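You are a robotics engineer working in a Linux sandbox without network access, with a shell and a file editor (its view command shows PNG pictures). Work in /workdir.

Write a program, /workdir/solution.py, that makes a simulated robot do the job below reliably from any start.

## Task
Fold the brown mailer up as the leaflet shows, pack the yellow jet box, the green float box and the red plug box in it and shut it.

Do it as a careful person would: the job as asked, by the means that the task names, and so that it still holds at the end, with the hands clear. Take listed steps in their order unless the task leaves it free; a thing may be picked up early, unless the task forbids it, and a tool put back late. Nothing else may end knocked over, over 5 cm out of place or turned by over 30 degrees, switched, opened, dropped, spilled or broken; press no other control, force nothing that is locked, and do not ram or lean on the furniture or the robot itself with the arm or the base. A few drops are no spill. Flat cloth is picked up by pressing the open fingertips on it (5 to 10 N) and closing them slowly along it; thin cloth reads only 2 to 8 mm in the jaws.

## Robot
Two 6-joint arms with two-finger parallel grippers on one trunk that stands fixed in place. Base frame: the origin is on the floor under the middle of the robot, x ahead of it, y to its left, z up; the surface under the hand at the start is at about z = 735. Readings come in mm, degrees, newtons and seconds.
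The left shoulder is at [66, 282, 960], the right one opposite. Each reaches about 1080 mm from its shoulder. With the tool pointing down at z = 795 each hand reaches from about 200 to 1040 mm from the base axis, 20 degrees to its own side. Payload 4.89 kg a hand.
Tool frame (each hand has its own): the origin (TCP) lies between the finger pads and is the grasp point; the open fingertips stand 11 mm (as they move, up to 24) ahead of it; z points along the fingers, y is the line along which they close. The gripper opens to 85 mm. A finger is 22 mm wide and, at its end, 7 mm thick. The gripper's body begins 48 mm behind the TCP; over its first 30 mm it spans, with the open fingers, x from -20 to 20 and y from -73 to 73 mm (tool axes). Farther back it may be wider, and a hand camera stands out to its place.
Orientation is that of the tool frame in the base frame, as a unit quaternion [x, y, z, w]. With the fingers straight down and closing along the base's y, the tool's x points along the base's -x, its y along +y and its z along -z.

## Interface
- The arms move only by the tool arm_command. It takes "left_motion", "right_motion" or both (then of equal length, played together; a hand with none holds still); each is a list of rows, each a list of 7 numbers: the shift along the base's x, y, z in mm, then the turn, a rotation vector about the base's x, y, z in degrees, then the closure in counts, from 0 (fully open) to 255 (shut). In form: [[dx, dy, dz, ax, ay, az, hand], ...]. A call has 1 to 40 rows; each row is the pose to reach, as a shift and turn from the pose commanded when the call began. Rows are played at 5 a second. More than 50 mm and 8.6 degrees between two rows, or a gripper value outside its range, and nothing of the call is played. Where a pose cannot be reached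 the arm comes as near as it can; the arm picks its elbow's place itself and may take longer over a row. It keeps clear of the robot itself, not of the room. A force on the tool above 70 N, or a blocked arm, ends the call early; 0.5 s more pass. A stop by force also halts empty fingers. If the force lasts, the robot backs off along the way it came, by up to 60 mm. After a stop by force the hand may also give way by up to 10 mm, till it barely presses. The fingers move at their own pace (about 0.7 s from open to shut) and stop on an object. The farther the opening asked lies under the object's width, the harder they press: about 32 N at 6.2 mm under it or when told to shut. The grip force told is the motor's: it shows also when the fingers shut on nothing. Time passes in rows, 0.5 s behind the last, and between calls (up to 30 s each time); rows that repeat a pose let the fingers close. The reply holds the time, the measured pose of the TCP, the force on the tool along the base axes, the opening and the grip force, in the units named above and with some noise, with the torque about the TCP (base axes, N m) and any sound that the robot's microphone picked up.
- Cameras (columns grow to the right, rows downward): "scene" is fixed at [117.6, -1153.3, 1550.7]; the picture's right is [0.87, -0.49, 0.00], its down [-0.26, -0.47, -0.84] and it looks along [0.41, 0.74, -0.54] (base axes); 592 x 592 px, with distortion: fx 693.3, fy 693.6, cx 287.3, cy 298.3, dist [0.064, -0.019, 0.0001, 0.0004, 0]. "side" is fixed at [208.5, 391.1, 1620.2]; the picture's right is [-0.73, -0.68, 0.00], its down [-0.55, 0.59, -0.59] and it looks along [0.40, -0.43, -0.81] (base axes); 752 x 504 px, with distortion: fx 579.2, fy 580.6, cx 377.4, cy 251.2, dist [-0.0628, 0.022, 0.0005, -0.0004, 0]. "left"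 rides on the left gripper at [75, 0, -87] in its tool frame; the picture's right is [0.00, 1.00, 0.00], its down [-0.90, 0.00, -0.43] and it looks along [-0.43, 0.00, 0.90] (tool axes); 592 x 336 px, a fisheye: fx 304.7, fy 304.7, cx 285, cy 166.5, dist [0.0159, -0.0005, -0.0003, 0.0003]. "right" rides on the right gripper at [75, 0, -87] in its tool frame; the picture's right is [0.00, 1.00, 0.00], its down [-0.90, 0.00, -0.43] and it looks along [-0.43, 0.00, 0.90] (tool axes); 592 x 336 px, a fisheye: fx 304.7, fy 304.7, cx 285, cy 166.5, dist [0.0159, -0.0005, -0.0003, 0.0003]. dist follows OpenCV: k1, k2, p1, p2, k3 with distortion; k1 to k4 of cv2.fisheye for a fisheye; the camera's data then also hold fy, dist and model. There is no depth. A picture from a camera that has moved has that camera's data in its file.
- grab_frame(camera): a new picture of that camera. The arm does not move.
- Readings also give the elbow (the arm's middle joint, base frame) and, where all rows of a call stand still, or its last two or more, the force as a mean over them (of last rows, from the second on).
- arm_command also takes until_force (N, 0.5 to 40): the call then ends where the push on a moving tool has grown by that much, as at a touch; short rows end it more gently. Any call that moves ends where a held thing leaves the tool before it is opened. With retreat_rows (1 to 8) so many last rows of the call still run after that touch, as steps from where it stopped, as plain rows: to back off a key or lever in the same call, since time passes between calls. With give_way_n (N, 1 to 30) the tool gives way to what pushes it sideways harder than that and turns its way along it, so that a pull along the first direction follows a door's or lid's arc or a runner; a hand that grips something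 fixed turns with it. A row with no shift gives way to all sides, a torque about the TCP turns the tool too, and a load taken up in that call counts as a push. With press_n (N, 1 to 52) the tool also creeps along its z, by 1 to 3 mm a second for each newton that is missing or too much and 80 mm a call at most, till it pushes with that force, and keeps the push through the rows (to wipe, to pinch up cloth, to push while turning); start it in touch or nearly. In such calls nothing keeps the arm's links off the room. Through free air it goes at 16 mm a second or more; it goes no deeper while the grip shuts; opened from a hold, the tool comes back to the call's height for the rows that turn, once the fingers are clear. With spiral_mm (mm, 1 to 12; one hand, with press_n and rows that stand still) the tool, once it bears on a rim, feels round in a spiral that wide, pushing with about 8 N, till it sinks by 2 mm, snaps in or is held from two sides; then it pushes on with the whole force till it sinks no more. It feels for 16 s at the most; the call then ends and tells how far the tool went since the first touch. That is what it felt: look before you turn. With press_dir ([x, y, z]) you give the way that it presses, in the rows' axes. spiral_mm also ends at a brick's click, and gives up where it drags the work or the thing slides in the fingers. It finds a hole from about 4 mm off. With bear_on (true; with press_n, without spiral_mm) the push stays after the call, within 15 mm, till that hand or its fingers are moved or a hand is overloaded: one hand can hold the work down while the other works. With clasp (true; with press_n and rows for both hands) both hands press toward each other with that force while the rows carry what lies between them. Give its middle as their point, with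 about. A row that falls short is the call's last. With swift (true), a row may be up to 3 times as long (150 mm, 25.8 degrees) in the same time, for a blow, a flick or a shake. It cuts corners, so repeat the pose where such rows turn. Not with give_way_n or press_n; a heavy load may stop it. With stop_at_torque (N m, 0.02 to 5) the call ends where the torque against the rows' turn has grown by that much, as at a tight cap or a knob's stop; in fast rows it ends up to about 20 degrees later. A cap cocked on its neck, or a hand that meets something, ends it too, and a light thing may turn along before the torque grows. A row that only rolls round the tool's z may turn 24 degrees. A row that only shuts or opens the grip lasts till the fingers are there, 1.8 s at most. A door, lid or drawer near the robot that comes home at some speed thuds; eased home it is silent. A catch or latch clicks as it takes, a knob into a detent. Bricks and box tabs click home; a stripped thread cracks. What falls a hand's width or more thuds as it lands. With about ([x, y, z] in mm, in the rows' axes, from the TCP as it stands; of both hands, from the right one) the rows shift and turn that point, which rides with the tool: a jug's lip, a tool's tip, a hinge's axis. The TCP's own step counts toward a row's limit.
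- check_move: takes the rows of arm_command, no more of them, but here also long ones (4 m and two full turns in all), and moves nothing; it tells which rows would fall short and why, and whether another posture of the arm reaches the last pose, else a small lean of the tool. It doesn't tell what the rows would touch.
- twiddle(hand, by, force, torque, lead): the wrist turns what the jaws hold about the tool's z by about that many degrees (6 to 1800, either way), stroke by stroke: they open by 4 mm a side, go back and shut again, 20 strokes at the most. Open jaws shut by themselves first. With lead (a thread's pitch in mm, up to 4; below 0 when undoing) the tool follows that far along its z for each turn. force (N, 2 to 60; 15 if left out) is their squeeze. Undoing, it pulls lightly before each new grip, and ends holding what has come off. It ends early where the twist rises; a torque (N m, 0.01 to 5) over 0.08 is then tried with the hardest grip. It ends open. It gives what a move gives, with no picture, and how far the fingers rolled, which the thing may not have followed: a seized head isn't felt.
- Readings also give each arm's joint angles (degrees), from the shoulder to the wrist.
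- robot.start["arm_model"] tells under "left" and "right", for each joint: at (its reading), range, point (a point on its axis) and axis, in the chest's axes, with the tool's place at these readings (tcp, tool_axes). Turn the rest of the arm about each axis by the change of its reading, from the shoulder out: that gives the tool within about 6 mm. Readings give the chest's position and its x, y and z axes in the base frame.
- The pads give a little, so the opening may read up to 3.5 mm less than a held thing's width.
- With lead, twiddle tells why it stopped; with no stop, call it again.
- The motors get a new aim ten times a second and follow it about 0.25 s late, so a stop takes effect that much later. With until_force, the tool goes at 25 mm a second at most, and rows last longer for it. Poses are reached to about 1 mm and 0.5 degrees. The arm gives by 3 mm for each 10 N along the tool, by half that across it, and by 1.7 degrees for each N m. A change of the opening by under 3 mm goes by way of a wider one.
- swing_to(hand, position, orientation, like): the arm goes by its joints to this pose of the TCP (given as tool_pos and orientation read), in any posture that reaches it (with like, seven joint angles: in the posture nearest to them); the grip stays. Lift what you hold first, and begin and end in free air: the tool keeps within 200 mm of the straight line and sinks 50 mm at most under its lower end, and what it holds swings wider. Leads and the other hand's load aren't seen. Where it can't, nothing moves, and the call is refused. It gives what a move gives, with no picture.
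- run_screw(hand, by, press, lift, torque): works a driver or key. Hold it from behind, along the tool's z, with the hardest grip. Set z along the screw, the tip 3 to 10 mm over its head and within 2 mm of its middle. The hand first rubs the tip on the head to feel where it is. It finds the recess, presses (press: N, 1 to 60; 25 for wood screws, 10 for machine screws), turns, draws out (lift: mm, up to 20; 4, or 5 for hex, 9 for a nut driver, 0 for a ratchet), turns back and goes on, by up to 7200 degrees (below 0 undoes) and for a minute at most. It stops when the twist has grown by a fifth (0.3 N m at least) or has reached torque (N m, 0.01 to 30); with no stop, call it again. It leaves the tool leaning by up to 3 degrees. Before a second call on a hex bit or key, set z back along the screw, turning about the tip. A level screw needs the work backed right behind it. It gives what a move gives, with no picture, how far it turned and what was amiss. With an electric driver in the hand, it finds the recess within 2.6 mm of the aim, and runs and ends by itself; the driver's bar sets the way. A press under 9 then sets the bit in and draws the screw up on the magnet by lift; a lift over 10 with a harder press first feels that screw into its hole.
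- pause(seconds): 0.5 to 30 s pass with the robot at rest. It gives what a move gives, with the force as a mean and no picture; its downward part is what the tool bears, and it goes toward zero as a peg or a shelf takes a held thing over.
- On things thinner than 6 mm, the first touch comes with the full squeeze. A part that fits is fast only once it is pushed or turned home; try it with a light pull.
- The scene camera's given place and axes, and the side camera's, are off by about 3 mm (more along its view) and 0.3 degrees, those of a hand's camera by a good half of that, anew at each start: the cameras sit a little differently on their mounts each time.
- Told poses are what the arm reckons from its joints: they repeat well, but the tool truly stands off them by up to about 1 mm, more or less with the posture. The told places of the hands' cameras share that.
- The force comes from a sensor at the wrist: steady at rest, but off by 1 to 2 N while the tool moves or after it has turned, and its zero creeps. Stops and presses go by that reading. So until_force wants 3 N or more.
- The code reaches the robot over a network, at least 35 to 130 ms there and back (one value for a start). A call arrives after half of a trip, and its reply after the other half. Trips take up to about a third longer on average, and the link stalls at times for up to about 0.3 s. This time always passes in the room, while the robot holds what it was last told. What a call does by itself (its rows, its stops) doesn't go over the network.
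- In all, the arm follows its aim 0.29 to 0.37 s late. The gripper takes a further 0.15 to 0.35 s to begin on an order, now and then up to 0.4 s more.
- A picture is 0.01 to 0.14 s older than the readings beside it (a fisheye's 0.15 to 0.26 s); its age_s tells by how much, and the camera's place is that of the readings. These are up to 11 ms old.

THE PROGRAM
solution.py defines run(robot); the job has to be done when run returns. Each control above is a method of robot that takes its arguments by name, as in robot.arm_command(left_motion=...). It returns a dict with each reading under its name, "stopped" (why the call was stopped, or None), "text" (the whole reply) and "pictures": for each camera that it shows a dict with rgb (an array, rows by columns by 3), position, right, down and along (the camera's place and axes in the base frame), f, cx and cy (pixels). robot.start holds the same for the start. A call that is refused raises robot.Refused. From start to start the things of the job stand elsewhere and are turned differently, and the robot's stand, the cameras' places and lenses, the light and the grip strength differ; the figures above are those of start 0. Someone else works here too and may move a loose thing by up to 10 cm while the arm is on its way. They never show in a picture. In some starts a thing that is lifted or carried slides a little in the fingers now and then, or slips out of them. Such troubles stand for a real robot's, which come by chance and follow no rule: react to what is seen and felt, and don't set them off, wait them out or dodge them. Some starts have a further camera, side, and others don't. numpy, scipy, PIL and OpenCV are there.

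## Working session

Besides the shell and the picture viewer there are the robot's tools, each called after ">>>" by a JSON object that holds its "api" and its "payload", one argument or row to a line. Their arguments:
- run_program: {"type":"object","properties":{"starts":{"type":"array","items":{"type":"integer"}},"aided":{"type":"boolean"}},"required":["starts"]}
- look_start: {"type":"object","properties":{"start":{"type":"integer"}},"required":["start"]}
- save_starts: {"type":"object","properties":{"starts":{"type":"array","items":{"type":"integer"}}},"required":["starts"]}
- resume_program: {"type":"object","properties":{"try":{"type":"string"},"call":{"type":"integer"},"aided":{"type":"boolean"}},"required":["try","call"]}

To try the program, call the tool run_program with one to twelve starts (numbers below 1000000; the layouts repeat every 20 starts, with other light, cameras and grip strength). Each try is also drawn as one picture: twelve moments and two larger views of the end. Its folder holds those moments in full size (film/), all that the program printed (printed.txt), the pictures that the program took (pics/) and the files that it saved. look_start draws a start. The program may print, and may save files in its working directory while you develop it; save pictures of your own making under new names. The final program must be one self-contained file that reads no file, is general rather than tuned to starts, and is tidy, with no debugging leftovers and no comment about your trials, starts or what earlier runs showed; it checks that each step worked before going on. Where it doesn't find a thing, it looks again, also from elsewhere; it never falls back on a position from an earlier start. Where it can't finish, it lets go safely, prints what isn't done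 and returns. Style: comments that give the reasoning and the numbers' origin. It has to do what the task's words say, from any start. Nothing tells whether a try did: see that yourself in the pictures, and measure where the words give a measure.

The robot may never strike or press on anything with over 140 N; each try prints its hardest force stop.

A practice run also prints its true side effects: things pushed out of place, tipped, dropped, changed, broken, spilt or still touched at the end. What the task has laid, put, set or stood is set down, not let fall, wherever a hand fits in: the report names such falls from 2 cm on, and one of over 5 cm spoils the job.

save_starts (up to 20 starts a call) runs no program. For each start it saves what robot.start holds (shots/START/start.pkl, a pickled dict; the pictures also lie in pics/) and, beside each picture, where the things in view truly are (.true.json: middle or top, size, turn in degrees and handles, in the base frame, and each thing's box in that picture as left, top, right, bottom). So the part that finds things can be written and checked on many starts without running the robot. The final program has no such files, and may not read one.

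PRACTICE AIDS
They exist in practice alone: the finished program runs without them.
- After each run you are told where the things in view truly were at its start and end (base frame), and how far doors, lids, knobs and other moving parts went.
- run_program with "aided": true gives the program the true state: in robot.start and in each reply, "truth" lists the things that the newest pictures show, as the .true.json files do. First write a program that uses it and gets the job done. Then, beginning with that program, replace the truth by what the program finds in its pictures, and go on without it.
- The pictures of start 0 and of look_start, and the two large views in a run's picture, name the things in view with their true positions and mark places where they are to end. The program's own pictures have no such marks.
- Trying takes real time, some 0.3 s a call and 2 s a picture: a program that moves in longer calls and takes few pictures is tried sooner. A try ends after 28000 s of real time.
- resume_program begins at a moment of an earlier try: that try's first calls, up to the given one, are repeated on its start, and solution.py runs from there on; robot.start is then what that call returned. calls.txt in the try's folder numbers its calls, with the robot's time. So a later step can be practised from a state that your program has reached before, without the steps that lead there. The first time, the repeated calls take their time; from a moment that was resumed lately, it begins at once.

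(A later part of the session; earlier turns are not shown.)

>>> {"api": "run_program", "payload": {
  "starts": [6003,6011,7004,7005,7007,7008,7009,7014,7016,7017,7018,7019]
}}

```text
start 6003: the program ran to its end; ended at 587 s after 287 calls; force stops 0; side effects: none; picture: runs/070_start6003/film.png
truly, at the start (base frame, mm): brown mailer middle [539.0, -72.0, 736.0], turned -78.0 degrees; yellow jet box middle [602.0, 192.0, 743.0], turned 32.0 degrees; brown mailer inside top [543.0, -71.0, 738.0], turned -78.0 degrees; green float box middle [760.0, 122.0, 747.0], turned 25.0 degrees; red plug box middle [495.0, -365.0, 746.0], turned -92.0 degrees; brown mailer right inner wall middle [579.0, -259.0, 736.0], turned to 0.0 degrees (shut 90.0, open 0.0); brown mailer right wall top middle [572.0, -225.0, 736.0], turned to 0.0 degrees (shut 90.0, open 0.0); brown mailer right outer wall middle [565.0, -190.0, 736.0], turned to -0.0 degrees (shut 90.0, open 0.0); brown mailer right back ear middle [645.0, -160.0, 736.0], turned to 0.0 degrees (shut 90.0, open 0.0); brown mailer right lid wing middle [728.0, -134.0, 736.0], turned to 0.0 degrees (shut 90.0, open 0.0); brown mailer right front ear middle [479.0, -196.0, 736.0], turned to -0.0 degrees (shut 90.0, open 0.0); mailer leaflet middle [806.0, -440.0, 868.0], turned -91.0 degrees; brown mailer left inner wall middle [499.0, 116.0, 736.0], turned to 0.0 degrees (shut 90.0, open 0.0); brown mailer left wall top middle [506.0, 82.0, 736.0], turned to 0.0 degrees (shut 90.0, open 0.0); brown mailer back wall middle [624.0, -53.0, 736.0], turned to -0.0 degrees (shut 90.0, open 0.0); brown mailer left outer wall middle [514.0, 47.0, 736.0], turned to -0.0 degrees (shut 90.0, open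 0.0)
truly, at the end (base frame, mm): brown mailer middle [528.0, -16.0, 736.0], turned -89.0 degrees; yellow jet box middle [530.0, 8.0, 746.0], turned 2.0 degrees; brown mailer inside top [532.0, -16.0, 738.0], turned -89.0 degrees; green float box middle [530.0, 17.0, 767.0], turned 1.0 degrees; red plug box middle [533.0, -47.0, 749.0], turned -179.0 degrees; brown mailer left wall top middle [526.0, 69.0, 801.0], turned to 92.0 degrees (shut 90.0, open 0.0); brown mailer right wall top middle [529.0, -102.0, 801.0], turned to 91.6 degrees (shut 90.0, open 0.0); brown mailer left outer wall middle [526.0, 72.0, 769.0], turned to 89.6 degrees (shut 90.0, open 0.0); brown mailer left lid wing middle [528.0, 60.0, 775.0], turned to 91.0 degrees (shut 90.0, open 0.0); brown mailer right outer wall middle [529.0, -105.0, 769.0], turned to 89.6 degrees (shut 90.0, open 0.0); brown mailer left front ear middle [496.0, 68.0, 768.0], turned to 89.5 degrees (shut 90.0, open 0.0); brown mailer right lid wing middle [530.0, -93.0, 775.0], turned to 89.9 degrees (shut 90.0, open 0.0); brown mailer left inner wall middle [526.0, 65.0, 769.0], turned to 87.4 degrees (shut 90.0, open 0.0); brown mailer right front ear middle [499.0, -102.0, 768.0], turned to 89.5 degrees (shut 90.0, open 0.0); brown mailer right inner wall middle [529.0, -98.0, 769.0], turned to 87.7 degrees (shut 90.0, open 0.0); brown mailer left back ear middle [556.0, 69.0, 767.0], turned to 89.5 degrees (shut 90.0, open 0.0)
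truly, parts that move: brown mailer right inner wall turns from 90 (shut) to 0 (open) degrees: 0 at the start, 0 to 105.4 on the way, 87.7 at the end; brown mailer right wall top turns from 90 (shut) to 0 (open) degrees: 0 at the start, -0.9 to 92.8 on the way, 91.6 at the end; brown mailer right outer wall turns from 90 (shut) to 0 (open) degrees: -0 at the start, -0 to 90.4 on the way, 89.6 at the end; brown mailer right back ear turns from 90 (shut) to 0 (open) degrees: 0 at the start, -70.5 to 153.5 on the way, 89.5 at the end; brown mailer right lid wing turns from 90 (shut) to 0 (open) degrees: 0 at the start, 0 to 158.8 on the way, 89.9 at the end; brown mailer right front ear turns from 90 (shut) to 0 (open) degrees: -0 at the start, -73.9 to 158.8 on the way, 89.5 at the end; brown mailer left inner wall turns from 90 (shut) to 0 (open) degrees: 0 at the start, 0 to 109.1 on the way, 87.4 at the end; brown mailer left wall top turns from 90 (shut) to 0 (open) degrees: 0 at the start, 0 to 93.9 on the way, 92 at the end
The mailer is folded, packed and shut.

start 6011: the program ran to its end; ended at 447 s after 327 calls; force stops 0; side effects: none; picture: runs/070_start6011/film.png
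truly, at the start (base frame, mm): brown mailer middle [597.0, 108.0, 736.0], turned -62.0 degrees; yellow jet box middle [618.0, 336.0, 743.0], turned -170.0 degrees; brown mailer inside top [601.0, 110.0, 738.0], turned -62.0 degrees; green float box middle [745.0, 469.0, 747.0], turned 38.0 degrees; red plug box middle [660.0, -151.0, 746.0], turned -10.0 degrees; brown mailer right front ear middle [573.0, -28.0, 736.0], turned to -0.0 degrees (shut 90.0, open 0.0); brown mailer left inner wall middle [507.0, 278.0, 736.0], turned to 0.0 degrees (shut 90.0, open 0.0); brown mailer right wall top middle [671.0, -30.0, 736.0], turned to 0.0 degrees (shut 90.0, open 0.0); brown mailer right outer wall middle [654.0, 1.0, 736.0], turned to -0.0 degrees (shut 90.0, open 0.0); brown mailer right inner wall middle [687.0, -61.0, 736.0], turned to 0.0 degrees (shut 90.0, open 0.0); brown mailer front wall middle [521.0, 68.0, 736.0], turned to 0.0 degrees (shut 90.0, open 0.0); brown mailer left wall top middle [523.0, 247.0, 736.0], turned to 0.0 degrees (shut 90.0, open 0.0); brown mailer left outer wall middle [540.0, 215.0, 736.0], turned to -0.0 degrees (shut 90.0, open 0.0); brown mailer left back ear middle [621.0, 244.0, 736.0], turned to 0.0 degrees (shut 90.0, open 0.0); brown mailer right back ear middle [723.0, 52.0, 736.0], turned to 0.0 degrees (shut 90.0, open 0.0); brown mailer left lid wing middle [701.0, 278.0, 736.0], turned to 0.0 degrees (shut 90.0, open 0.0)
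truly, at the end (base frame, mm): brown mailer middle [612.0, 393.0, 737.0], turned -64.0 degrees; yellow jet box middle [561.0, -161.0, 743.0], turned -180.0 degrees; brown mailer inside top [616.0, 394.0, 738.0], turned -64.0 degrees; green float box middle [625.0, -261.0, 747.0], turned 0.0 degrees; red plug box middle [676.0, -365.0, 746.0], turned 0.0 degrees; brown mailer left back ear middle [641.0, 528.0, 737.0], turned to 0.1 degrees (shut 90.0, open 0.0); brown mailer left outer wall middle [559.0, 501.0, 737.0], turned to 0.0 degrees (shut 90.0, open 0.0); brown mailer left wall top middle [544.0, 534.0, 737.0], turned to -0.0 degrees (shut 90.0, open 0.0); brown mailer left inner wall middle [528.0, 565.0, 737.0], turned to -0.0 degrees (shut 90.0, open 0.0); brown mailer left lid wing middle [722.0, 558.0, 737.0], turned to 0.5 degrees (shut 90.0, open 0.0); brown mailer left front ear middle [488.0, 453.0, 737.0], turned to 0.0 degrees (shut 90.0, open 0.0); brown mailer back wall middle [690.0, 430.0, 737.0], turned to -0.0 degrees (shut 90.0, open 0.0); brown mailer right inner wall middle [696.0, 220.0, 737.0], turned to 0.0 degrees (shut 90.0, open 0.0); brown mailer right front ear middle [583.0, 258.0, 737.0], turned to 0.0 degrees (shut 90.0, open 0.0); brown mailer right wall top middle [681.0, 252.0, 737.0], turned to 0.0 degrees (shut 90.0, open 0.0); brown mailer lid middle [766.0, 468.0, 736.0], turned to 0.0 degrees (shut 90.0, open 0.0)
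truly, parts that move: brown mailer right front ear turns from 90 (shut) to 0 (open) degrees: -0 at the start, -0 to -0 on the way, 0 at the end; brown mailer left inner wall turns from 90 (shut) to 0 (open) degrees: 0 at the start, 0 to 0 on the way, -0 at the end; brown mailer right wall top turns from 90 (shut) to 0 (open) degrees: 0 at the start, 0 to 0 on the way, 0 at the end; brown mailer right outer wall turns from 90 (shut) to 0 (open) degrees: -0 at the start, -0 to -0 on the way, 0 at the end; brown mailer right inner wall turns from 90 (shut) to 0 (open) degrees: 0 at the start, 0 to 0 on the way, 0 at the end; brown mailer front wall turns from 90 (shut) to 0 (open) degrees: 0 at the start, 0 to 0.1 on the way, 0.1 at the end; brown mailer left wall top turns from 90 (shut) to 0 (open) degrees: 0 at the start, 0 to 0 on the way, -0 at the end; brown mailer left outer wall turns from 90 (shut) to 0 (open) degrees: -0 at the start, -0 to 0.1 on the way, 0 at the end
Could not lay the blank ready: a move kept being cut short
Could not lay the blank ready: a move kept being cut short
Could not lay the blank ready: a move kept being cut short
Could not lay the blank ready: a move kept being cut short
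Could not lay the blank ready: a move kept being cut short
Could not lay the blank ready: a move kept being cut short
Not done: lay the blank ready, raise the back wall, raise the front wall, square the back wall, square the front wall, fold the left ears in, fold the right ears in, lock the right side wall, lock the left side wall, pack the yellow jet box, pack the green float box, pack the red plug box, fold the right wing, fold the left wing, fold the tuck, shut the lid

start 7004: the program ran to its end; ended at 609 s after 302 calls; force stops 0; side effects: none; picture: runs/070_start7004/film.png
truly, at the start (base frame, mm): brown mailer middle [562.0, -25.0, 736.0], turned -94.0 degrees; yellow jet box middle [810.0, 238.0, 743.0], turned -166.0 degrees; brown mailer inside top [566.0, -26.0, 738.0], turned -94.0 degrees; green float box middle [646.0, 343.0, 747.0], turned 105.0 degrees; red plug box middle [647.0, -239.0, 746.0], turned 112.0 degrees; brown mailer left inner wall middle [576.0, 166.0, 736.0], turned to 0.0 degrees (shut 90.0, open 0.0); brown mailer right wall top middle [550.0, -182.0, 736.0], turned to 0.0 degrees (shut 90.0, open 0.0); brown mailer left wall top middle [573.0, 131.0, 736.0], turned to 0.0 degrees (shut 90.0, open 0.0); brown mailer right outer wall middle [553.0, -146.0, 736.0], turned to -0.0 degrees (shut 90.0, open 0.0); brown mailer right inner wall middle [547.0, -217.0, 736.0], turned to 0.0 degrees (shut 90.0, open 0.0); brown mailer right front ear middle [469.0, -127.0, 736.0], turned to -0.0 degrees (shut 90.0, open 0.0); brown mailer left outer wall middle [571.0, 95.0, 736.0], turned to -0.0 degrees (shut 90.0, open 0.0); brown mailer right back ear middle [638.0, -140.0, 736.0], turned to 0.0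 degrees (shut 90.0, open 0.0); brown mailer left front ear middle [485.0, 90.0, 736.0], turned to -0.0 degrees (shut 90.0, open 0.0); brown mailer left back ear middle [655.0, 77.0, 736.0], turned to 0.0 degrees (shut 90.0, open 0.0); brown mailer front wall middle [476.0, -19.0, 736.0], turned to -0.0 degrees (shut 90.0, open 0.0)
truly, at the end (base frame, mm): brown mailer middle [563.0, 45.0, 736.0], turned -95.0 degrees; yellow jet box middle [565.0, 69.0, 746.0], turned 176.0 degrees; brown mailer inside top [567.0, 45.0, 738.0], turned -95.0 degrees; green float box middle [566.0, 77.0, 767.0], turned 176.0 degrees; red plug box middle [564.0, 14.0, 749.0], turned 175.0 degrees; brown mailer left wall top middle [570.0, 130.0, 801.0], turned to 92.5 degrees (shut 90.0, open 0.0); brown mailer right wall top middle [556.0, -39.0, 801.0], turned to 91.3 degrees (shut 90.0, open 0.0); brown mailer left outer wall middle [570.0, 134.0, 769.0], turned to 89.6 degrees (shut 90.0, open 0.0); brown mailer left lid wing middle [570.0, 122.0, 775.0], turned to 90.6 degrees (shut 90.0, open 0.0); brown mailer right outer wall middle [556.0, -43.0, 769.0], turned to 89.6 degrees (shut 90.0, open 0.0); brown mailer left front ear middle [539.0, 133.0, 768.0], turned to 89.5 degrees (shut 90.0, open 0.0); brown mailer left inner wall middle [569.0, 127.0, 769.0], turned to 86.9 degrees (shut 90.0, open 0.0); brown mailer right lid wing middle [558.0, -31.0, 775.0], turned to 90.7 degrees (shut 90.0, open 0.0); brown mailer right inner wall middle [557.0, -36.0, 769.0], turned to 88.0 degrees (shut 90.0, open 0.0); brown mailer left back ear middle [599.0, 128.0, 767.0], turned to 89.5 degrees (shut 90.0, open 0.0); brown mailer right back ear middle [586.0, -42.0, 767.0],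 turned to 89.5 degrees (shut 90.0, open 0.0)
truly, parts that move: brown mailer left inner wall turns from 90 (shut) to 0 (open) degrees: 0 at the start, 0 to 134.8 on the way, 86.9 at the end; brown mailer right wall top turns from 90 (shut) to 0 (open) degrees: 0 at the start, -0.8 to 92.5 on the way, 91.3 at the end; brown mailer left wall top turns from 90 (shut) to 0 (open) degrees: 0 at the start, -0.9 to 92.9 on the way, 92.5 at the end; brown mailer right outer wall turns from 90 (shut) to 0 (open) degrees: -0 at the start, -0.1 to 90.4 on the way, 89.6 at the end; brown mailer right inner wall turns from 90 (shut) to 0 (open) degrees: 0 at the start, 0 to 132.5 on the way, 88 at the end; brown mailer right front ear turns from 90 (shut) to 0 (open) degrees: -0 at the start, -73.1 to 157.2 on the way, 89.5 at the end; brown mailer left outer wall turns from 90 (shut) to 0 (open) degrees: -0 at the start, -0 to 90.4 on the way, 89.6 at the end; brown mailer right back ear turns from 90 (shut) to 0 (open) degrees: 0 at the start, -72.6 to 157 on the way, 89.5 at the end
The mailer is folded, packed and shut.

start 7005: the program ran to its end; ended at 663 s after 317 calls; force stops 0; side effects: none; picture: runs/070_start7005/film.png
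truly, at the start (base frame, mm): brown mailer middle [621.0, 161.0, 736.0], turned -134.0 degrees; yellow jet box middle [486.0, 317.0, 743.0], turned -45.0 degrees; brown mailer inside top [624.0, 158.0, 738.0], turned -134.0 degrees; green float box middle [640.0, 397.0, 747.0], turned -118.0 degrees; red plug box middle [552.0, -268.0, 746.0], turned 122.0 degrees; mailer leaflet middle [741.0, -347.0, 868.0], turned -89.0 degrees; brown mailer right lid wing middle [673.0, -31.0, 736.0], turned to 0.0 degrees (shut 90.0, open 0.0); brown mailer tuck flap middle [802.0, -16.0, 736.0], turned to -0.0 degrees (shut 90.0, open 0.0); brown mailer right back ear middle [606.0, 24.0, 736.0], turned to 0.0 degrees (shut 90.0, open 0.0); brown mailer left front ear middle [637.0, 298.0, 736.0], turned to -0.0 degrees (shut 90.0, open 0.0); brown mailer lid middle [744.0, 41.0, 736.0], turned to -0.0 degrees (shut 90.0, open 0.0); brown mailer back wall middle [683.0, 100.0, 736.0], turned to -0.0 degrees (shut 90.0, open 0.0); brown mailer right inner wall middle [487.0, 24.0, 736.0], turned to 0.0 degrees (shut 90.0, open 0.0); brown mailer right wall top middle [511.0, 49.0, 736.0], turned to 0.0 degrees (shut 90.0, open 0.0); brown mailer right outer wall middle [537.0, 74.0, 736.0], turned to -0.0 degrees (shut 90.0, open 0.0); brown mailer front wall middle [560.0, 221.0, 736.0], turned to 0.0 degrees (shut 90.0, open 0.0)
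truly, at the end (base frame, mm): brown mailer middle [482.0, 93.0, 736.0], turned -92.0 degrees; yellow jet box middle [485.0, 118.0, 746.0], turned -1.0 degrees; brown mailer inside top [486.0, 93.0, 738.0], turned -92.0 degrees; green float box middle [485.0, 126.0, 767.0], turned 179.0 degrees; red plug box middle [483.0, 62.0, 749.0], turned 178.0 degrees; brown mailer left wall top middle [484.0, 178.0, 801.0], turned to 93.2 degrees (shut 90.0, open 0.0); brown mailer right wall top middle [479.0, 8.0, 801.0], turned to 91.9 degrees (shut 90.0, open 0.0); brown mailer left outer wall middle [485.0, 181.0, 769.0], turned to 89.6 degrees (shut 90.0, open 0.0); brown mailer right outer wall middle [479.0, 4.0, 769.0], turned to 89.6 degrees (shut 90.0, open 0.0); brown mailer left lid wing middle [488.0, 170.0, 775.0], turned to 90.0 degrees (shut 90.0, open 0.0); brown mailer right lid wing middle [483.0, 17.0, 775.0], turned to 91.5 degrees (shut 90.0, open 0.0); brown mailer left front ear middle [454.0, 179.0, 768.0], turned to 89.5 degrees (shut 90.0, open 0.0); brown mailer left inner wall middle [484.0, 174.0, 769.0], turned to 86.2 degrees (shut 90.0, open 0.0); brown mailer right inner wall middle [479.0, 12.0, 769.0], turned to 87.5 degrees (shut 90.0, open 0.0); brown mailer right front ear middle [449.0, 9.0, 768.0], turned to 89.5 degrees (shut 90.0, open 0.0); brown mailer left back ear middle [515.0, 177.0, 768.0], turned to 89.5 degrees (shut 90.0, open 0.0)
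truly, parts that move: brown mailer right lid wing turns from 90 (shut) to 0 (open) degrees: 0 at the start, 0 to 161.6 on the way, 91.5 at the end; brown mailer tuck flap turns from 90 (shut) to 0 (open) degrees: -0 at the start, -10.9 to 120.3 on the way, 86.2 at the end; brown mailer right back ear turns from 90 (shut) to 0 (open) degrees: 0 at the start, -74 to 152.4 on the way, 89.5 at the end; brown mailer left front ear turns from 90 (shut) to 0 (open) degrees: -0 at the start, -72.5 to 159.1 on the way, 89.5 at the end; brown mailer lid turns from 90 (shut) to 0 (open) degrees: -0 at the start, -44.3 to 93.3 on the way, 93.2 at the end; brown mailer back wall turns from 90 (shut) to 0 (open) degrees: -0 at the start, -0 to 161.7 on the way, 89.2 at the end; brown mailer right inner wall turns from 90 (shut) to 0 (open) degrees: 0 at the start, 0 to 109.4 on the way, 87.5 at the end; brown mailer right wall top turns from 90 (shut) to 0 (open) degrees: 0 at the start, -0.9 to 93.3 on the way, 91.9 at the end
The mailer is folded, packed and shut.

start 7007: the program ran to its end; ended at 743 s after 371 calls; force stops 0; side effects: none; picture: runs/070_start7007/film.png
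truly, at the start (base frame, mm): brown mailer middle [640.0, -17.0, 736.0], turned 141.0 degrees; yellow jet box middle [795.0, 95.0, 743.0], turned -68.0 degrees; brown mailer inside top [638.0, -20.0, 738.0], turned 141.0 degrees; green float box middle [558.0, 214.0, 747.0], turned -175.0 degrees; red plug box middle [554.0, -410.0, 746.0], turned -62.0 degrees; brown mailer left lid wing middle [611.0, -214.0, 736.0], turned to 0.0 degrees (shut 90.0, open 0.0); brown mailer right inner wall middle [490.0, 103.0, 736.0], turned to 0.0 degrees (shut 90.0, open 0.0); brown mailer left back ear middle [671.0, -151.0, 736.0], turned to 0.0 degrees (shut 90.0, open 0.0); brown mailer right wall top middle [518.0, 81.0, 736.0], turned to 0.0 degrees (shut 90.0, open 0.0); brown mailer right front ear middle [609.0, 118.0, 736.0], turned to -0.0 degrees (shut 90.0, open 0.0); mailer leaflet middle [833.0, -444.0, 868.0], turned -88.0 degrees; brown mailer right outer wall middle [546.0, 59.0, 736.0], turned to -0.0 degrees (shut 90.0, open 0.0); brown mailer lid middle [533.0, -151.0, 736.0], turned to -0.0 degrees (shut 90.0, open 0.0); brown mailer tuck flap middle [482.0, -214.0, 736.0], turned to -0.0 degrees (shut 90.0, open 0.0); brown mailer right back ear middle [502.0, -15.0, 736.0], turned to 0.0 degrees (shut 90.0, open 0.0); brown mailer left inner wall middle [790.0, -137.0, 736.0], turned to 0.0 degrees (shut 90.0, open 0.0)
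truly, at the end (base frame, mm): brown mailer middle [523.0, -4.0, 736.0], turned -93.0 degrees; yellow jet box middle [527.0, 20.0, 746.0], turned -3.0 degrees; brown mailer inside top [527.0, -4.0, 738.0], turned -93.0 degrees; green float box middle [528.0, 28.0, 767.0], turned 178.0 degrees; red plug box middle [523.0, -35.0, 749.0], turned -3.0 degrees; brown mailer left wall top middle [527.0, 81.0, 801.0], turned to 92.8 degrees (shut 90.0, open 0.0); brown mailer right wall top middle [518.0, -89.0, 801.0], turned to 92.4 degrees (shut 90.0, open 0.0); brown mailer left outer wall middle [528.0, 84.0, 769.0], turned to 89.6 degrees (shut 90.0, open 0.0); brown mailer right outer wall middle [518.0, -93.0, 769.0], turned to 89.6 degrees (shut 90.0, open 0.0); brown mailer left lid wing middle [530.0, 72.0, 775.0], turned to 90.8 degrees (shut 90.0, open 0.0); brown mailer right lid wing middle [522.0, -81.0, 775.0], turned to 90.6 degrees (shut 90.0, open 0.0); brown mailer left inner wall middle [527.0, 77.0, 769.0], turned to 86.5 degrees (shut 90.0, open 0.0); brown mailer left front ear middle [497.0, 82.0, 768.0], turned to 89.5 degrees (shut 90.0, open 0.0); brown mailer right inner wall middle [518.0, -85.0, 769.0], turned to 86.9 degrees (shut 90.0, open 0.0); brown mailer right front ear middle [488.0, -88.0, 768.0], turned to 89.5 degrees (shut 90.0, open 0.0); brown mailer left back ear middle [558.0, 79.0, 768.0], turned to 89.5 degrees (shut 90.0, open 0.0)
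truly, parts that move: brown mailer left lid wing turns from 90 (shut) to 0 (open) degrees: 0 at the start, 0 to 160.5 on the way, 90.8 at the end; brown mailer right inner wall turns from 90 (shut) to 0 (open) degrees: 0 at the start, 0 to 132.6 on the way, 86.9 at the end; brown mailer left back ear turns from 90 (shut) to 0 (open) degrees: 0 at the start, -73.6 to 154.7 on the way, 89.5 at the end; brown mailer right wall top turns from 90 (shut) to 0 (open) degrees: 0 at the start, -0.9 to 92.8 on the way, 92.4 at the end; brown mailer right front ear turns from 90 (shut) to 0 (open) degrees: -0 at the start, -73.5 to 158.2 on the way, 89.5 at the end; brown mailer right outer wall turns from 90 (shut) to 0 (open) degrees: -0 at the start, -0 to 90.4 on the way, 89.6 at the end; brown mailer lid turns from 90 (shut) to 0 (open) degrees: -0 at the start, -44.9 to 93.2 on the way, 93.2 at the end; brown mailer tuck flap turns from 90 (shut) to 0 (open) degrees: -0 at the start, -11.3 to 120.7 on the way, 86.3 at the end
The mailer is folded, packed and shut.

start 7008: the program ran to its end; ended at 584 s after 275 calls; force stops 0; side effects: none; picture: runs/070_start7008/film.png
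truly, at the start (base frame, mm): brown mailer middle [612.0, -107.0, 736.0], turned -86.0 degrees; yellow jet box middle [626.0, 184.0, 743.0], turned -65.0 degrees; brown mailer inside top [616.0, -106.0, 738.0], turned -86.0 degrees; green float box middle [832.0, 306.0, 747.0], turned 103.0 degrees; red plug box middle [571.0, -453.0, 746.0], turned 82.0 degrees; brown mailer right inner wall middle [625.0, -298.0, 736.0], turned to 0.0 degrees (shut 90.0, open 0.0); brown mailer right wall top middle [623.0, -263.0, 736.0], turned to 0.0 degrees (shut 90.0, open 0.0); brown mailer right outer wall middle [620.0, -227.0, 736.0], turned to -0.0 degrees (shut 90.0, open 0.0); brown mailer left inner wall middle [600.0, 85.0, 736.0], turned to 0.0 degrees (shut 90.0, open 0.0); brown mailer right front ear middle [535.0, -221.0, 736.0], turned to -0.0 degrees (shut 90.0, open 0.0); brown mailer right back ear middle [704.0, -210.0, 736.0], turned to 0.0 degrees (shut 90.0, open 0.0); brown mailer left wall top middle [602.0, 50.0, 736.0], turned to 0.0 degrees (shut 90.0, open 0.0); brown mailer left outer wall middle [605.0, 14.0, 736.0], turned to -0.0 degrees (shut 90.0, open 0.0); brown mailer left front ear middle [520.0, -4.0, 736.0], turned to -0.0 degrees (shut 90.0, open 0.0); brown mailer right lid wing middle [790.0, -196.0, 736.0], turned to 0.0 degrees (shut 90.0, open 0.0); brown mailer front wall middle [526.0, -112.0, 736.0], turned to 0.0 degrees (shut 90.0, open 0.0)
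truly, at the end (base frame, mm): brown mailer middle [565.0, -8.0, 736.0], turned -91.0 degrees; yellow jet box middle [568.0, 11.0, 746.0], turned -1.0 degrees; brown mailer inside top [569.0, -8.0, 738.0], turned -91.0 degrees; green float box middle [568.0, 20.0, 767.0], turned 179.0 degrees; red plug box middle [569.0, -40.0, 749.0], turned -1.0 degrees; brown mailer left wall top middle [566.0, 77.0, 801.0], turned to 91.0 degrees (shut 90.0, open 0.0); brown mailer right wall top middle [564.0, -93.0, 801.0], turned to 91.3 degrees (shut 90.0, open 0.0); brown mailer left outer wall middle [566.0, 80.0, 769.0], turned to 89.6 degrees (shut 90.0, open 0.0); brown mailer right outer wall middle [564.0, -97.0, 769.0], turned to 89.6 degrees (shut 90.0, open 0.0); brown mailer left lid wing middle [568.0, 68.0, 775.0], turned to 91.0 degrees (shut 90.0, open 0.0); brown mailer right lid wing middle [566.0, -85.0, 775.0], turned to 90.6 degrees (shut 90.0, open 0.0); brown mailer left inner wall middle [566.0, 73.0, 769.0], turned to 88.4 degrees (shut 90.0, open 0.0); brown mailer left front ear middle [536.0, 77.0, 768.0], turned to 89.5 degrees (shut 90.0, open 0.0); brown mailer right front ear middle [534.0, -93.0, 768.0], turned to 89.5 degrees (shut 90.0, open 0.0); brown mailer right inner wall middle [564.0, -90.0, 769.0], turned to 88.1 degrees (shut 90.0, open 0.0); brown mailer left back ear middle [596.0, 76.0, 767.0], turned to 89.5 degrees (shut 90.0, open 0.0)
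truly, parts that move: brown mailer right inner wall turns from 90 (shut) to 0 (open) degrees: 0 at the start, 0 to 107.4 on the way, 88.1 at the end; brown mailer right wall top turns from 90 (shut) to 0 (open) degrees: 0 at the start, -0.9 to 92.9 on the way, 91.3 at the end; brown mailer right outer wall turns from 90 (shut) to 0 (open) degrees: -0 at the start, -0 to 90.4 on the way, 89.6 at the end; brown mailer left inner wall turns from 90 (shut) to 0 (open) degrees: 0 at the start, 0 to 109.8 on the way, 88.4 at the end; brown mailer right front ear turns from 90 (shut) to 0 (open) degrees: -0 at the start, -69.9 to 158.8 on the way, 89.5 at the end; brown mailer right back ear turns from 90 (shut) to 0 (open) degrees: 0 at the start, -71 to 153.7 on the way, 89.5 at the end; brown mailer left wall top turns from 90 (shut) to 0 (open) degrees: 0 at the start, 0 to 94.2 on the way, 91 at the end; brown mailer left outer wall turns from 90 (shut) to 0 (open) degrees: -0 at the start, -0 to 90.4 on the way, 89.6 at the end
The mailer is folded, packed and shut.

start 7009: the program ran to its end; ended at 739 s after 357 calls; force stops 0; side effects: none; picture: runs/070_start7009/film.png
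truly, at the start (base frame, mm): brown mailer middle [748.0, 52.0, 736.0], turned 130.0 degrees; yellow jet box middle [554.0, 302.0, 743.0], turned 82.0 degrees; brown mailer inside top [745.0, 50.0, 738.0], turned 130.0 degrees; green float box middle [672.0, 425.0, 747.0], turned -128.0 degrees; red plug box middle [562.0, -338.0, 746.0], turned 147.0 degrees; brown mailer tuck flap middle [553.0, -109.0, 736.0], turned to -0.0 degrees (shut 90.0, open 0.0); brown mailer left lid wing middle [680.0, -135.0, 736.0], turned to 0.0 degrees (shut 90.0, open 0.0); brown mailer lid middle [616.0, -57.0, 736.0], turned to -0.0 degrees (shut 90.0, open 0.0); brown mailer left back ear middle [752.0, -86.0, 736.0], turned to 0.0 degrees (shut 90.0, open 0.0); brown mailer right lid wing middle [551.0, 21.0, 736.0], turned to 0.0 degrees (shut 90.0, open 0.0); brown mailer back wall middle [681.0, -3.0, 736.0], turned to -0.0 degrees (shut 90.0, open 0.0); brown mailer right inner wall middle [625.0, 200.0, 736.0], turned to 0.0 degrees (shut 90.0, open 0.0); brown mailer right wall top middle [648.0, 173.0, 736.0], turned to 0.0 degrees (shut 90.0, open 0.0); brown mailer right back ear middle [613.0, 82.0, 736.0], turned to 0.0 degrees (shut 90.0, open 0.0); mailer leaflet middle [872.0, -393.0, 868.0], turned -92.0 degrees; brown mailer right front ear middle [744.0, 190.0, 736.0], turned to -0.0 degrees (shut 90.0, open 0.0)
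truly, at the end (base frame, mm): brown mailer middle [568.0, 48.0, 736.0], turned -92.0 degrees; yellow jet box middle [571.0, 67.0, 746.0], turned -2.0 degrees; brown mailer inside top [572.0, 48.0, 738.0], turned -92.0 degrees; green float box middle [571.0, 76.0, 767.0], turned 178.0 degrees; red plug box middle [568.0, 16.0, 749.0], turned 178.0 degrees; brown mailer left wall top middle [572.0, 133.0, 801.0], turned to 93.4 degrees (shut 90.0, open 0.0); brown mailer right wall top middle [565.0, -37.0, 801.0], turned to 92.8 degrees (shut 90.0, open 0.0); brown mailer left outer wall middle [572.0, 136.0, 769.0], turned to 89.6 degrees (shut 90.0, open 0.0); brown mailer right outer wall middle [565.0, -41.0, 769.0], turned to 89.6 degrees (shut 90.0, open 0.0); brown mailer left lid wing middle [573.0, 124.0, 775.0], turned to 90.3 degrees (shut 90.0, open 0.0); brown mailer right lid wing middle [567.0, -29.0, 775.0], turned to 89.7 degrees (shut 90.0, open 0.0); brown mailer left front ear middle [541.0, 134.0, 768.0], turned to 89.5 degrees (shut 90.0, open 0.0); brown mailer left inner wall middle [571.0, 129.0, 769.0], turned to 85.9 degrees (shut 90.0, open 0.0); brown mailer right front ear middle [535.0, -36.0, 768.0], turned to 89.5 degrees (shut 90.0, open 0.0); brown mailer right inner wall middle [565.0, -34.0, 769.0], turned to 86.6 degrees (shut 90.0, open 0.0); brown mailer left back ear middle [601.0, 132.0, 767.0], turned to 89.5 degrees (shut 90.0, open 0.0)
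truly, parts that move: brown mailer tuck flap turns from 90 (shut) to 0 (open) degrees: -0 at the start, -11.7 to 121.1 on the way, 88.3 at the end; brown mailer left lid wing turns from 90 (shut) to 0 (open) degrees: 0 at the start, 0 to 159.8 on the way, 90.3 at the end; brown mailer lid turns from 90 (shut) to 0 (open) degrees: -0 at the start, -45.2 to 91.4 on the way, 91.3 at the end; brown mailer left back ear turns from 90 (shut) to 0 (open) degrees: 0 at the start, -72.8 to 153.2 on the way, 89.5 at the end; brown mailer right lid wing turns from 90 (shut) to 0 (open) degrees: 0 at the start, 0 to 158.6 on the way, 89.7 at the end; brown mailer back wall turns from 90 (shut) to 0 (open) degrees: -0 at the start, -0 to 161.4 on the way, 91.2 at the end; brown mailer right inner wall turns from 90 (shut) to 0 (open) degrees: 0 at the start, 0 to 103.1 on the way, 86.6 at the end; brown mailer right wall top turns from 90 (shut) to 0 (open) degrees: 0 at the start, -0.8 to 96.1 on the way, 92.8 at the end
The mailer is folded, packed and shut.

start 7014: the program ran to its end; ended at 521 s after 244 calls; force stops 0; side effects: none; picture: runs/070_start7014/film.png
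truly, at the start (base frame, mm): brown mailer middle [510.0, 83.0, 736.0], turned -90.0 degrees; yellow jet box middle [510.0, 402.0, 743.0], turned -81.0 degrees; brown mailer inside top [514.0, 83.0, 738.0], turned -90.0 degrees; green float box middle [678.0, 319.0, 747.0], turned -146.0 degrees; red plug box middle [494.0, -287.0, 746.0], turned -45.0 degrees; brown mailer left inner wall middle [509.0, 275.0, 736.0], turned to 0.0 degrees (shut 90.0, open 0.0); brown mailer right inner wall middle [510.0, -109.0, 736.0], turned to 0.0 degrees (shut 90.0, open 0.0); brown mailer left wall top middle [509.0, 240.0, 736.0], turned to 0.0 degrees (shut 90.0, open 0.0); brown mailer right wall top middle [510.0, -74.0, 736.0], turned to 0.0 degrees (shut 90.0, open 0.0); brown mailer right outer wall middle [510.0, -38.0, 736.0], turned to -0.0 degrees (shut 90.0, open 0.0); brown mailer left outer wall middle [510.0, 204.0, 736.0], turned to -0.0 degrees (shut 90.0, open 0.0); brown mailer right back ear middle [595.0, -25.0, 736.0], turned to 0.0 degrees (shut 90.0, open 0.0); brown mailer left back ear middle [595.0, 192.0, 736.0], turned to 0.0 degrees (shut 90.0, open 0.0); brown mailer right front ear middle [425.0, -26.0, 736.0], turned to -0.0 degrees (shut 90.0, open 0.0); brown mailer left front ear middle [425.0, 192.0, 736.0], turned to -0.0 degrees (shut 90.0, open 0.0); mailer leaflet middle [747.0, -348.0, 868.0], turned -91.0 degrees
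truly, at the end (base frame, mm): brown mailer middle [506.0, 86.0, 736.0], turned -90.0 degrees; yellow jet box middle [508.0, 105.0, 746.0], turned -1.0 degrees; brown mailer inside top [510.0, 86.0, 738.0], turned -90.0 degrees; green float box middle [511.0, 114.0, 767.0], turned -180.0 degrees; red plug box middle [510.0, 55.0, 749.0], turned 0.0 degrees; brown mailer left wall top middle [507.0, 171.0, 801.0], turned to 92.9 degrees (shut 90.0, open 0.0); brown mailer right wall top middle [506.0, 1.0, 801.0], turned to 93.4 degrees (shut 90.0, open 0.0); brown mailer left outer wall middle [507.0, 174.0, 769.0], turned to 89.6 degrees (shut 90.0, open 0.0); brown mailer left lid wing middle [508.0, 162.0, 776.0], turned to 91.6 degrees (shut 90.0, open 0.0); brown mailer right outer wall middle [506.0, -3.0, 769.0], turned to 89.6 degrees (shut 90.0, open 0.0); brown mailer right lid wing middle [507.0, 9.0, 776.0], turned to 90.6 degrees (shut 90.0, open 0.0); brown mailer left front ear middle [476.0, 171.0, 768.0], turned to 89.5 degrees (shut 90.0, open 0.0); brown mailer left inner wall middle [507.0, 167.0, 769.0], turned to 86.4 degrees (shut 90.0, open 0.0); brown mailer right front ear middle [476.0, 1.0, 768.0], turned to 89.5 degrees (shut 90.0, open 0.0); brown mailer right inner wall middle [506.0, 4.0, 769.0], turned to 86.0 degrees (shut 90.0, open 0.0); brown mailer left back ear middle [536.0, 171.0, 767.0], turned to 89.5 degrees (shut 90.0, open 0.0)
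truly, parts that move: brown mailer left inner wall turns from 90 (shut) to 0 (open) degrees: 0 at the start, 0 to 135.6 on the way, 86.4 at the end; brown mailer right inner wall turns from 90 (shut) to 0 (open) degrees: 0 at the start, 0 to 107.6 on the way, 86 at the end; brown mailer left wall top turns from 90 (shut) to 0 (open) degrees: 0 at the start, -0.9 to 93.2 on the way, 92.9 at the end; brown mailer right wall top turns from 90 (shut) to 0 (open) degrees: 0 at the start, -0.8 to 95.9 on the way, 93.4 at the end; brown mailer right outer wall turns from 90 (shut) to 0 (open) degrees: -0 at the start, -0.1 to 90.4 on the way, 89.6 at the end; brown mailer left outer wall turns from 90 (shut) to 0 (open) degrees: -0 at the start, -0 to 90.5 on the way, 89.6 at the end; brown mailer right back ear turns from 90 (shut) to 0 (open) degrees: 0 at the start, -73.3 to 154.5 on the way, 89.5 at the end; brown mailer left back ear turns from 90 (shut) to 0 (open) degrees: 0 at the start, -73.3 to 157.3 on the way, 89.5 at the end
The mailer is folded, packed and shut.

start 7016: the program ran to its end; ended at 614 s after 291 calls; force stops 0; side effects: none; picture: runs/070_start7016/film.png
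truly, at the start (base frame, mm): brown mailer middle [649.0, 125.0, 736.0], turned -82.0 degrees; yellow jet box middle [675.0, 502.0, 743.0], turned 157.0 degrees; brown mailer inside top [653.0, 125.0, 738.0], turned -82.0 degrees; green float box middle [550.0, 420.0, 747.0], turned -153.0 degrees; red plug box middle [565.0, -117.0, 746.0], turned -165.0 degrees; brown mailer right front ear middle [579.0, 6.0, 736.0], turned to -0.0 degrees (shut 90.0, open 0.0); brown mailer right wall top middle [670.0, -31.0, 736.0], turned to 0.0 degrees (shut 90.0, open 0.0); brown mailer right inner wall middle [675.0, -65.0, 736.0], turned to 0.0 degrees (shut 90.0, open 0.0); brown mailer right outer wall middle [665.0, 5.0, 736.0], turned to -0.0 degrees (shut 90.0, open 0.0); brown mailer front wall middle [564.0, 113.0, 736.0], turned to 0.0 degrees (shut 90.0, open 0.0); brown mailer left inner wall middle [623.0, 315.0, 736.0], turned to 0.0 degrees (shut 90.0, open 0.0); brown mailer right back ear middle [748.0, 29.0, 736.0], turned to 0.0 degrees (shut 90.0, open 0.0); brown mailer left wall top middle [628.0, 280.0, 736.0], turned to 0.0 degrees (shut 90.0, open 0.0); brown mailer left outer wall middle [633.0, 245.0, 736.0], turned to -0.0 degrees (shut 90.0, open 0.0); brown mailer back wall middle [735.0, 137.0, 736.0], turned to -0.0 degrees (shut 90.0, open 0.0); brown mailer left front ear middle [550.0, 221.0, 736.0], turned to -0.0 degrees (shut 90.0, open 0.0)
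truly, at the end (base frame, mm): brown mailer middle [577.0, 145.0, 736.0], turned -87.0 degrees; yellow jet box middle [578.0, 169.0, 746.0], turned -176.0 degrees; brown mailer inside top [581.0, 145.0, 738.0], turned -87.0 degrees; green float box middle [577.0, 178.0, 767.0], turned -175.0 degrees; red plug box middle [582.0, 115.0, 749.0], turned -177.0 degrees; brown mailer right wall top middle [582.0, 59.0, 801.0], turned to 91.0 degrees (shut 90.0, open 0.0); brown mailer left wall top middle [573.0, 230.0, 801.0], turned to 92.8 degrees (shut 90.0, open 0.0); brown mailer right outer wall middle [582.0, 56.0, 769.0], turned to 89.6 degrees (shut 90.0, open 0.0); brown mailer left outer wall middle [572.0, 233.0, 769.0], turned to 89.6 degrees (shut 90.0, open 0.0); brown mailer left lid wing middle [577.0, 222.0, 775.0], turned to 89.8 degrees (shut 90.0, open 0.0); brown mailer right lid wing middle [585.0, 68.0, 775.0], turned to 91.0 degrees (shut 90.0, open 0.0); brown mailer right inner wall middle [582.0, 63.0, 769.0], turned to 88.4 degrees (shut 90.0, open 0.0); brown mailer right front ear middle [552.0, 58.0, 768.0], turned to 89.5 degrees (shut 90.0, open 0.0); brown mailer left inner wall middle [573.0, 226.0, 769.0], turned to 86.6 degrees (shut 90.0, open 0.0); brown mailer left front ear middle [542.0, 228.0, 768.0], turned to 89.5 degrees (shut 90.0, open 0.0); brown mailer right back ear middle [613.0, 61.0, 768.0], turned to 89.5 degrees (shut 90.0, open 0.0)
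truly, parts that move: brown mailer right front ear turns from 90 (shut) to 0 (open) degrees: -0 at the start, -70.3 to 158.8 on the way, 89.5 at the end; brown mailer right wall top turns from 90 (shut) to 0 (open) degrees: 0 at the start, -0.8 to 91.2 on the way, 91 at the end; brown mailer right inner wall turns from 90 (shut) to 0 (open) degrees: 0 at the start, 0 to 105.1 on the way, 88.4 at the end; brown mailer right outer wall turns from 90 (shut) to 0 (open) degrees: -0 at the start, -0 to 90.4 on the way, 89.6 at the end; brown mailer front wall turns from 90 (shut) to 0 (open) degrees: 0 at the start, 0 to 160.8 on the way, 89.8 at the end; brown mailer left inner wall turns from 90 (shut) to 0 (open) degrees: 0 at the start, 0 to 109.2 on the way, 86.6 at the end; brown mailer right back ear turns from 90 (shut) to 0 (open) degrees: 0 at the start, -70.9 to 152.9 on the way, 89.5 at the end; brown mailer left wall top turns from 90 (shut) to 0 (open) degrees: 0 at the start, -0.9 to 93.9 on the way, 92.8 at the end
The mailer is folded, packed and shut.

start 7017: the program ran to its end; ended at 607 s after 290 calls; force stops 0; side effects: none; picture: runs/070_start7017/film.png
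truly, at the start (base frame, mm): brown mailer middle [527.0, -133.0, 736.0], turned -97.0 degrees; yellow jet box middle [543.0, 240.0, 743.0], turned -85.0 degrees; brown mailer inside top [531.0, -133.0, 738.0], turned -97.0 degrees; green float box middle [723.0, 82.0, 747.0], turned 163.0 degrees; red plug box middle [620.0, -371.0, 746.0], turned -126.0 degrees; mailer leaflet middle [817.0, -474.0, 868.0], turned -94.0 degrees; brown mailer right lid wing middle [685.0, -254.0, 736.0], turned to 0.0 degrees (shut 90.0, open 0.0); brown mailer right back ear middle [598.0, -251.0, 736.0], turned to 0.0 degrees (shut 90.0, open 0.0); brown mailer right inner wall middle [503.0, -324.0, 736.0], turned to 0.0 degrees (shut 90.0, open 0.0); brown mailer left inner wall middle [551.0, 58.0, 736.0], turned to 0.0 degrees (shut 90.0, open 0.0); brown mailer right wall top middle [508.0, -289.0, 736.0], turned to 0.0 degrees (shut 90.0, open 0.0); brown mailer right outer wall middle [512.0, -253.0, 736.0], turned to -0.0 degrees (shut 90.0, open 0.0); brown mailer left wall top middle [546.0, 23.0, 736.0], turned to 0.0 degrees (shut 90.0, open 0.0); brown mailer left back ear middle [625.0, -36.0, 736.0], turned to 0.0 degrees (shut 90.0, open 0.0); brown mailer left outer wall middle [542.0, -13.0, 736.0], turned to -0.0 degrees (shut 90.0, open 0.0); brown mailer left lid wing middle [710.0, -54.0, 736.0], turned to 0.0 degrees (shut 90.0, open 0.0)
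truly, at the end (base frame, mm): brown mailer middle [528.0, -47.0, 736.0], turned -93.0 degrees; yellow jet box middle [530.0, -27.0, 746.0], turned -3.0 degrees; brown mailer inside top [532.0, -47.0, 738.0], turned -93.0 degrees; green float box middle [531.0, -18.0, 767.0], turned 178.0 degrees; red plug box middle [529.0, -78.0, 749.0], turned 177.0 degrees; brown mailer left wall top middle [532.0, 38.0, 801.0], turned to 92.7 degrees (shut 90.0, open 0.0); brown mailer right wall top middle [523.0, -132.0, 801.0], turned to 92.2 degrees (shut 90.0, open 0.0); brown mailer left outer wall middle [532.0, 42.0, 769.0], turned to 89.6 degrees (shut 90.0, open 0.0); brown mailer right outer wall middle [523.0, -135.0, 769.0], turned to 89.6 degrees (shut 90.0, open 0.0); brown mailer left lid wing middle [533.0, 30.0, 775.0], turned to 89.1 degrees (shut 90.0, open 0.0); brown mailer right lid wing middle [525.0, -123.0, 775.0], turned to 91.4 degrees (shut 90.0, open 0.0); brown mailer right front ear middle [493.0, -130.0, 768.0], turned to 89.5 degrees (shut 90.0, open 0.0); brown mailer left front ear middle [501.0, 40.0, 768.0], turned to 89.5 degrees (shut 90.0, open 0.0); brown mailer left inner wall middle [532.0, 35.0, 769.0], turned to 86.6 degrees (shut 90.0, open 0.0); brown mailer right inner wall middle [523.0, -128.0, 769.0], turned to 87.1 degrees (shut 90.0, open 0.0); brown mailer left back ear middle [561.0, 37.0, 767.0], turned to 89.5 degrees (shut 90.0, open 0.0)
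truly, parts that move: brown mailer right lid wing turns from 90 (shut) to 0 (open) degrees: 0 at the start, 0 to 161.5 on the way, 91.4 at the end; brown mailer right back ear turns from 90 (shut) to 0 (open) degrees: 0 at the start, -71.5 to 155.4 on the way, 89.5 at the end; brown mailer right inner wall turns from 90 (shut) to 0 (open) degrees: 0 at the start, 0 to 135.4 on the way, 87.1 at the end; brown mailer left inner wall turns from 90 (shut) to 0 (open) degrees: 0 at the start, 0 to 108.9 on the way, 86.6 at the end; brown mailer right wall top turns from 90 (shut) to 0 (open) degrees: 0 at the start, -1 to 92.8 on the way, 92.2 at the end; brown mailer right outer wall turns from 90 (shut) to 0 (open) degrees: -0 at the start, -0.1 to 90.4 on the way, 89.6 at the end; brown mailer left wall top turns from 90 (shut) to 0 (open) degrees: 0 at the start, 0 to 94.7 on the way, 92.7 at the end; brown mailer left back ear turns from 90 (shut) to 0 (open) degrees: 0 at the start, -71.5 to 152.6 on the way, 89.5 at the end
The mailer is folded, packed and shut.

start 7018: the program ran to its end; ended at 673 s after 333 calls; force stops 0; side effects: none; picture: runs/070_start7018/film.png
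truly, at the start (base frame, mm): brown mailer middle [550.0, -152.0, 736.0], turned -76.0 degrees; yellow jet box middle [514.0, 236.0, 743.0], turned -92.0 degrees; brown mailer inside top [554.0, -151.0, 738.0], turned -76.0 degrees; green float box middle [727.0, 135.0, 747.0], turned -3.0 degrees; red plug box middle [524.0, -465.0, 746.0], turned 140.0 degrees; brown mailer left lid wing middle [691.0, -11.0, 736.0], turned to 0.0 degrees (shut 90.0, open 0.0); brown mailer right inner wall middle [598.0, -338.0, 736.0], turned to 0.0 degrees (shut 90.0, open 0.0); brown mailer right wall top middle [589.0, -304.0, 736.0], turned to 0.0 degrees (shut 90.0, open 0.0); brown mailer right outer wall middle [580.0, -269.0, 736.0], turned to -0.0 degrees (shut 90.0, open 0.0); mailer leaflet middle [795.0, -492.0, 868.0], turned -89.0 degrees; brown mailer left back ear middle [605.0, -26.0, 736.0], turned to 0.0 degrees (shut 90.0, open 0.0); brown mailer right back ear middle [660.0, -236.0, 736.0], turned to 0.0 degrees (shut 90.0, open 0.0); brown mailer right front ear middle [495.0, -279.0, 736.0], turned to -0.0 degrees (shut 90.0, open 0.0); brown mailer left inner wall middle [502.0, 34.0, 736.0], turned to 0.0 degrees (shut 90.0, open 0.0); brown mailer left wall top middle [511.0, 0.0, 736.0], turned to 0.0 degrees (shut 90.0, open 0.0); brown mailer right lid wing middle [741.0, -207.0, 736.0], turned to 0.0 degrees (shut 90.0, open 0.0)
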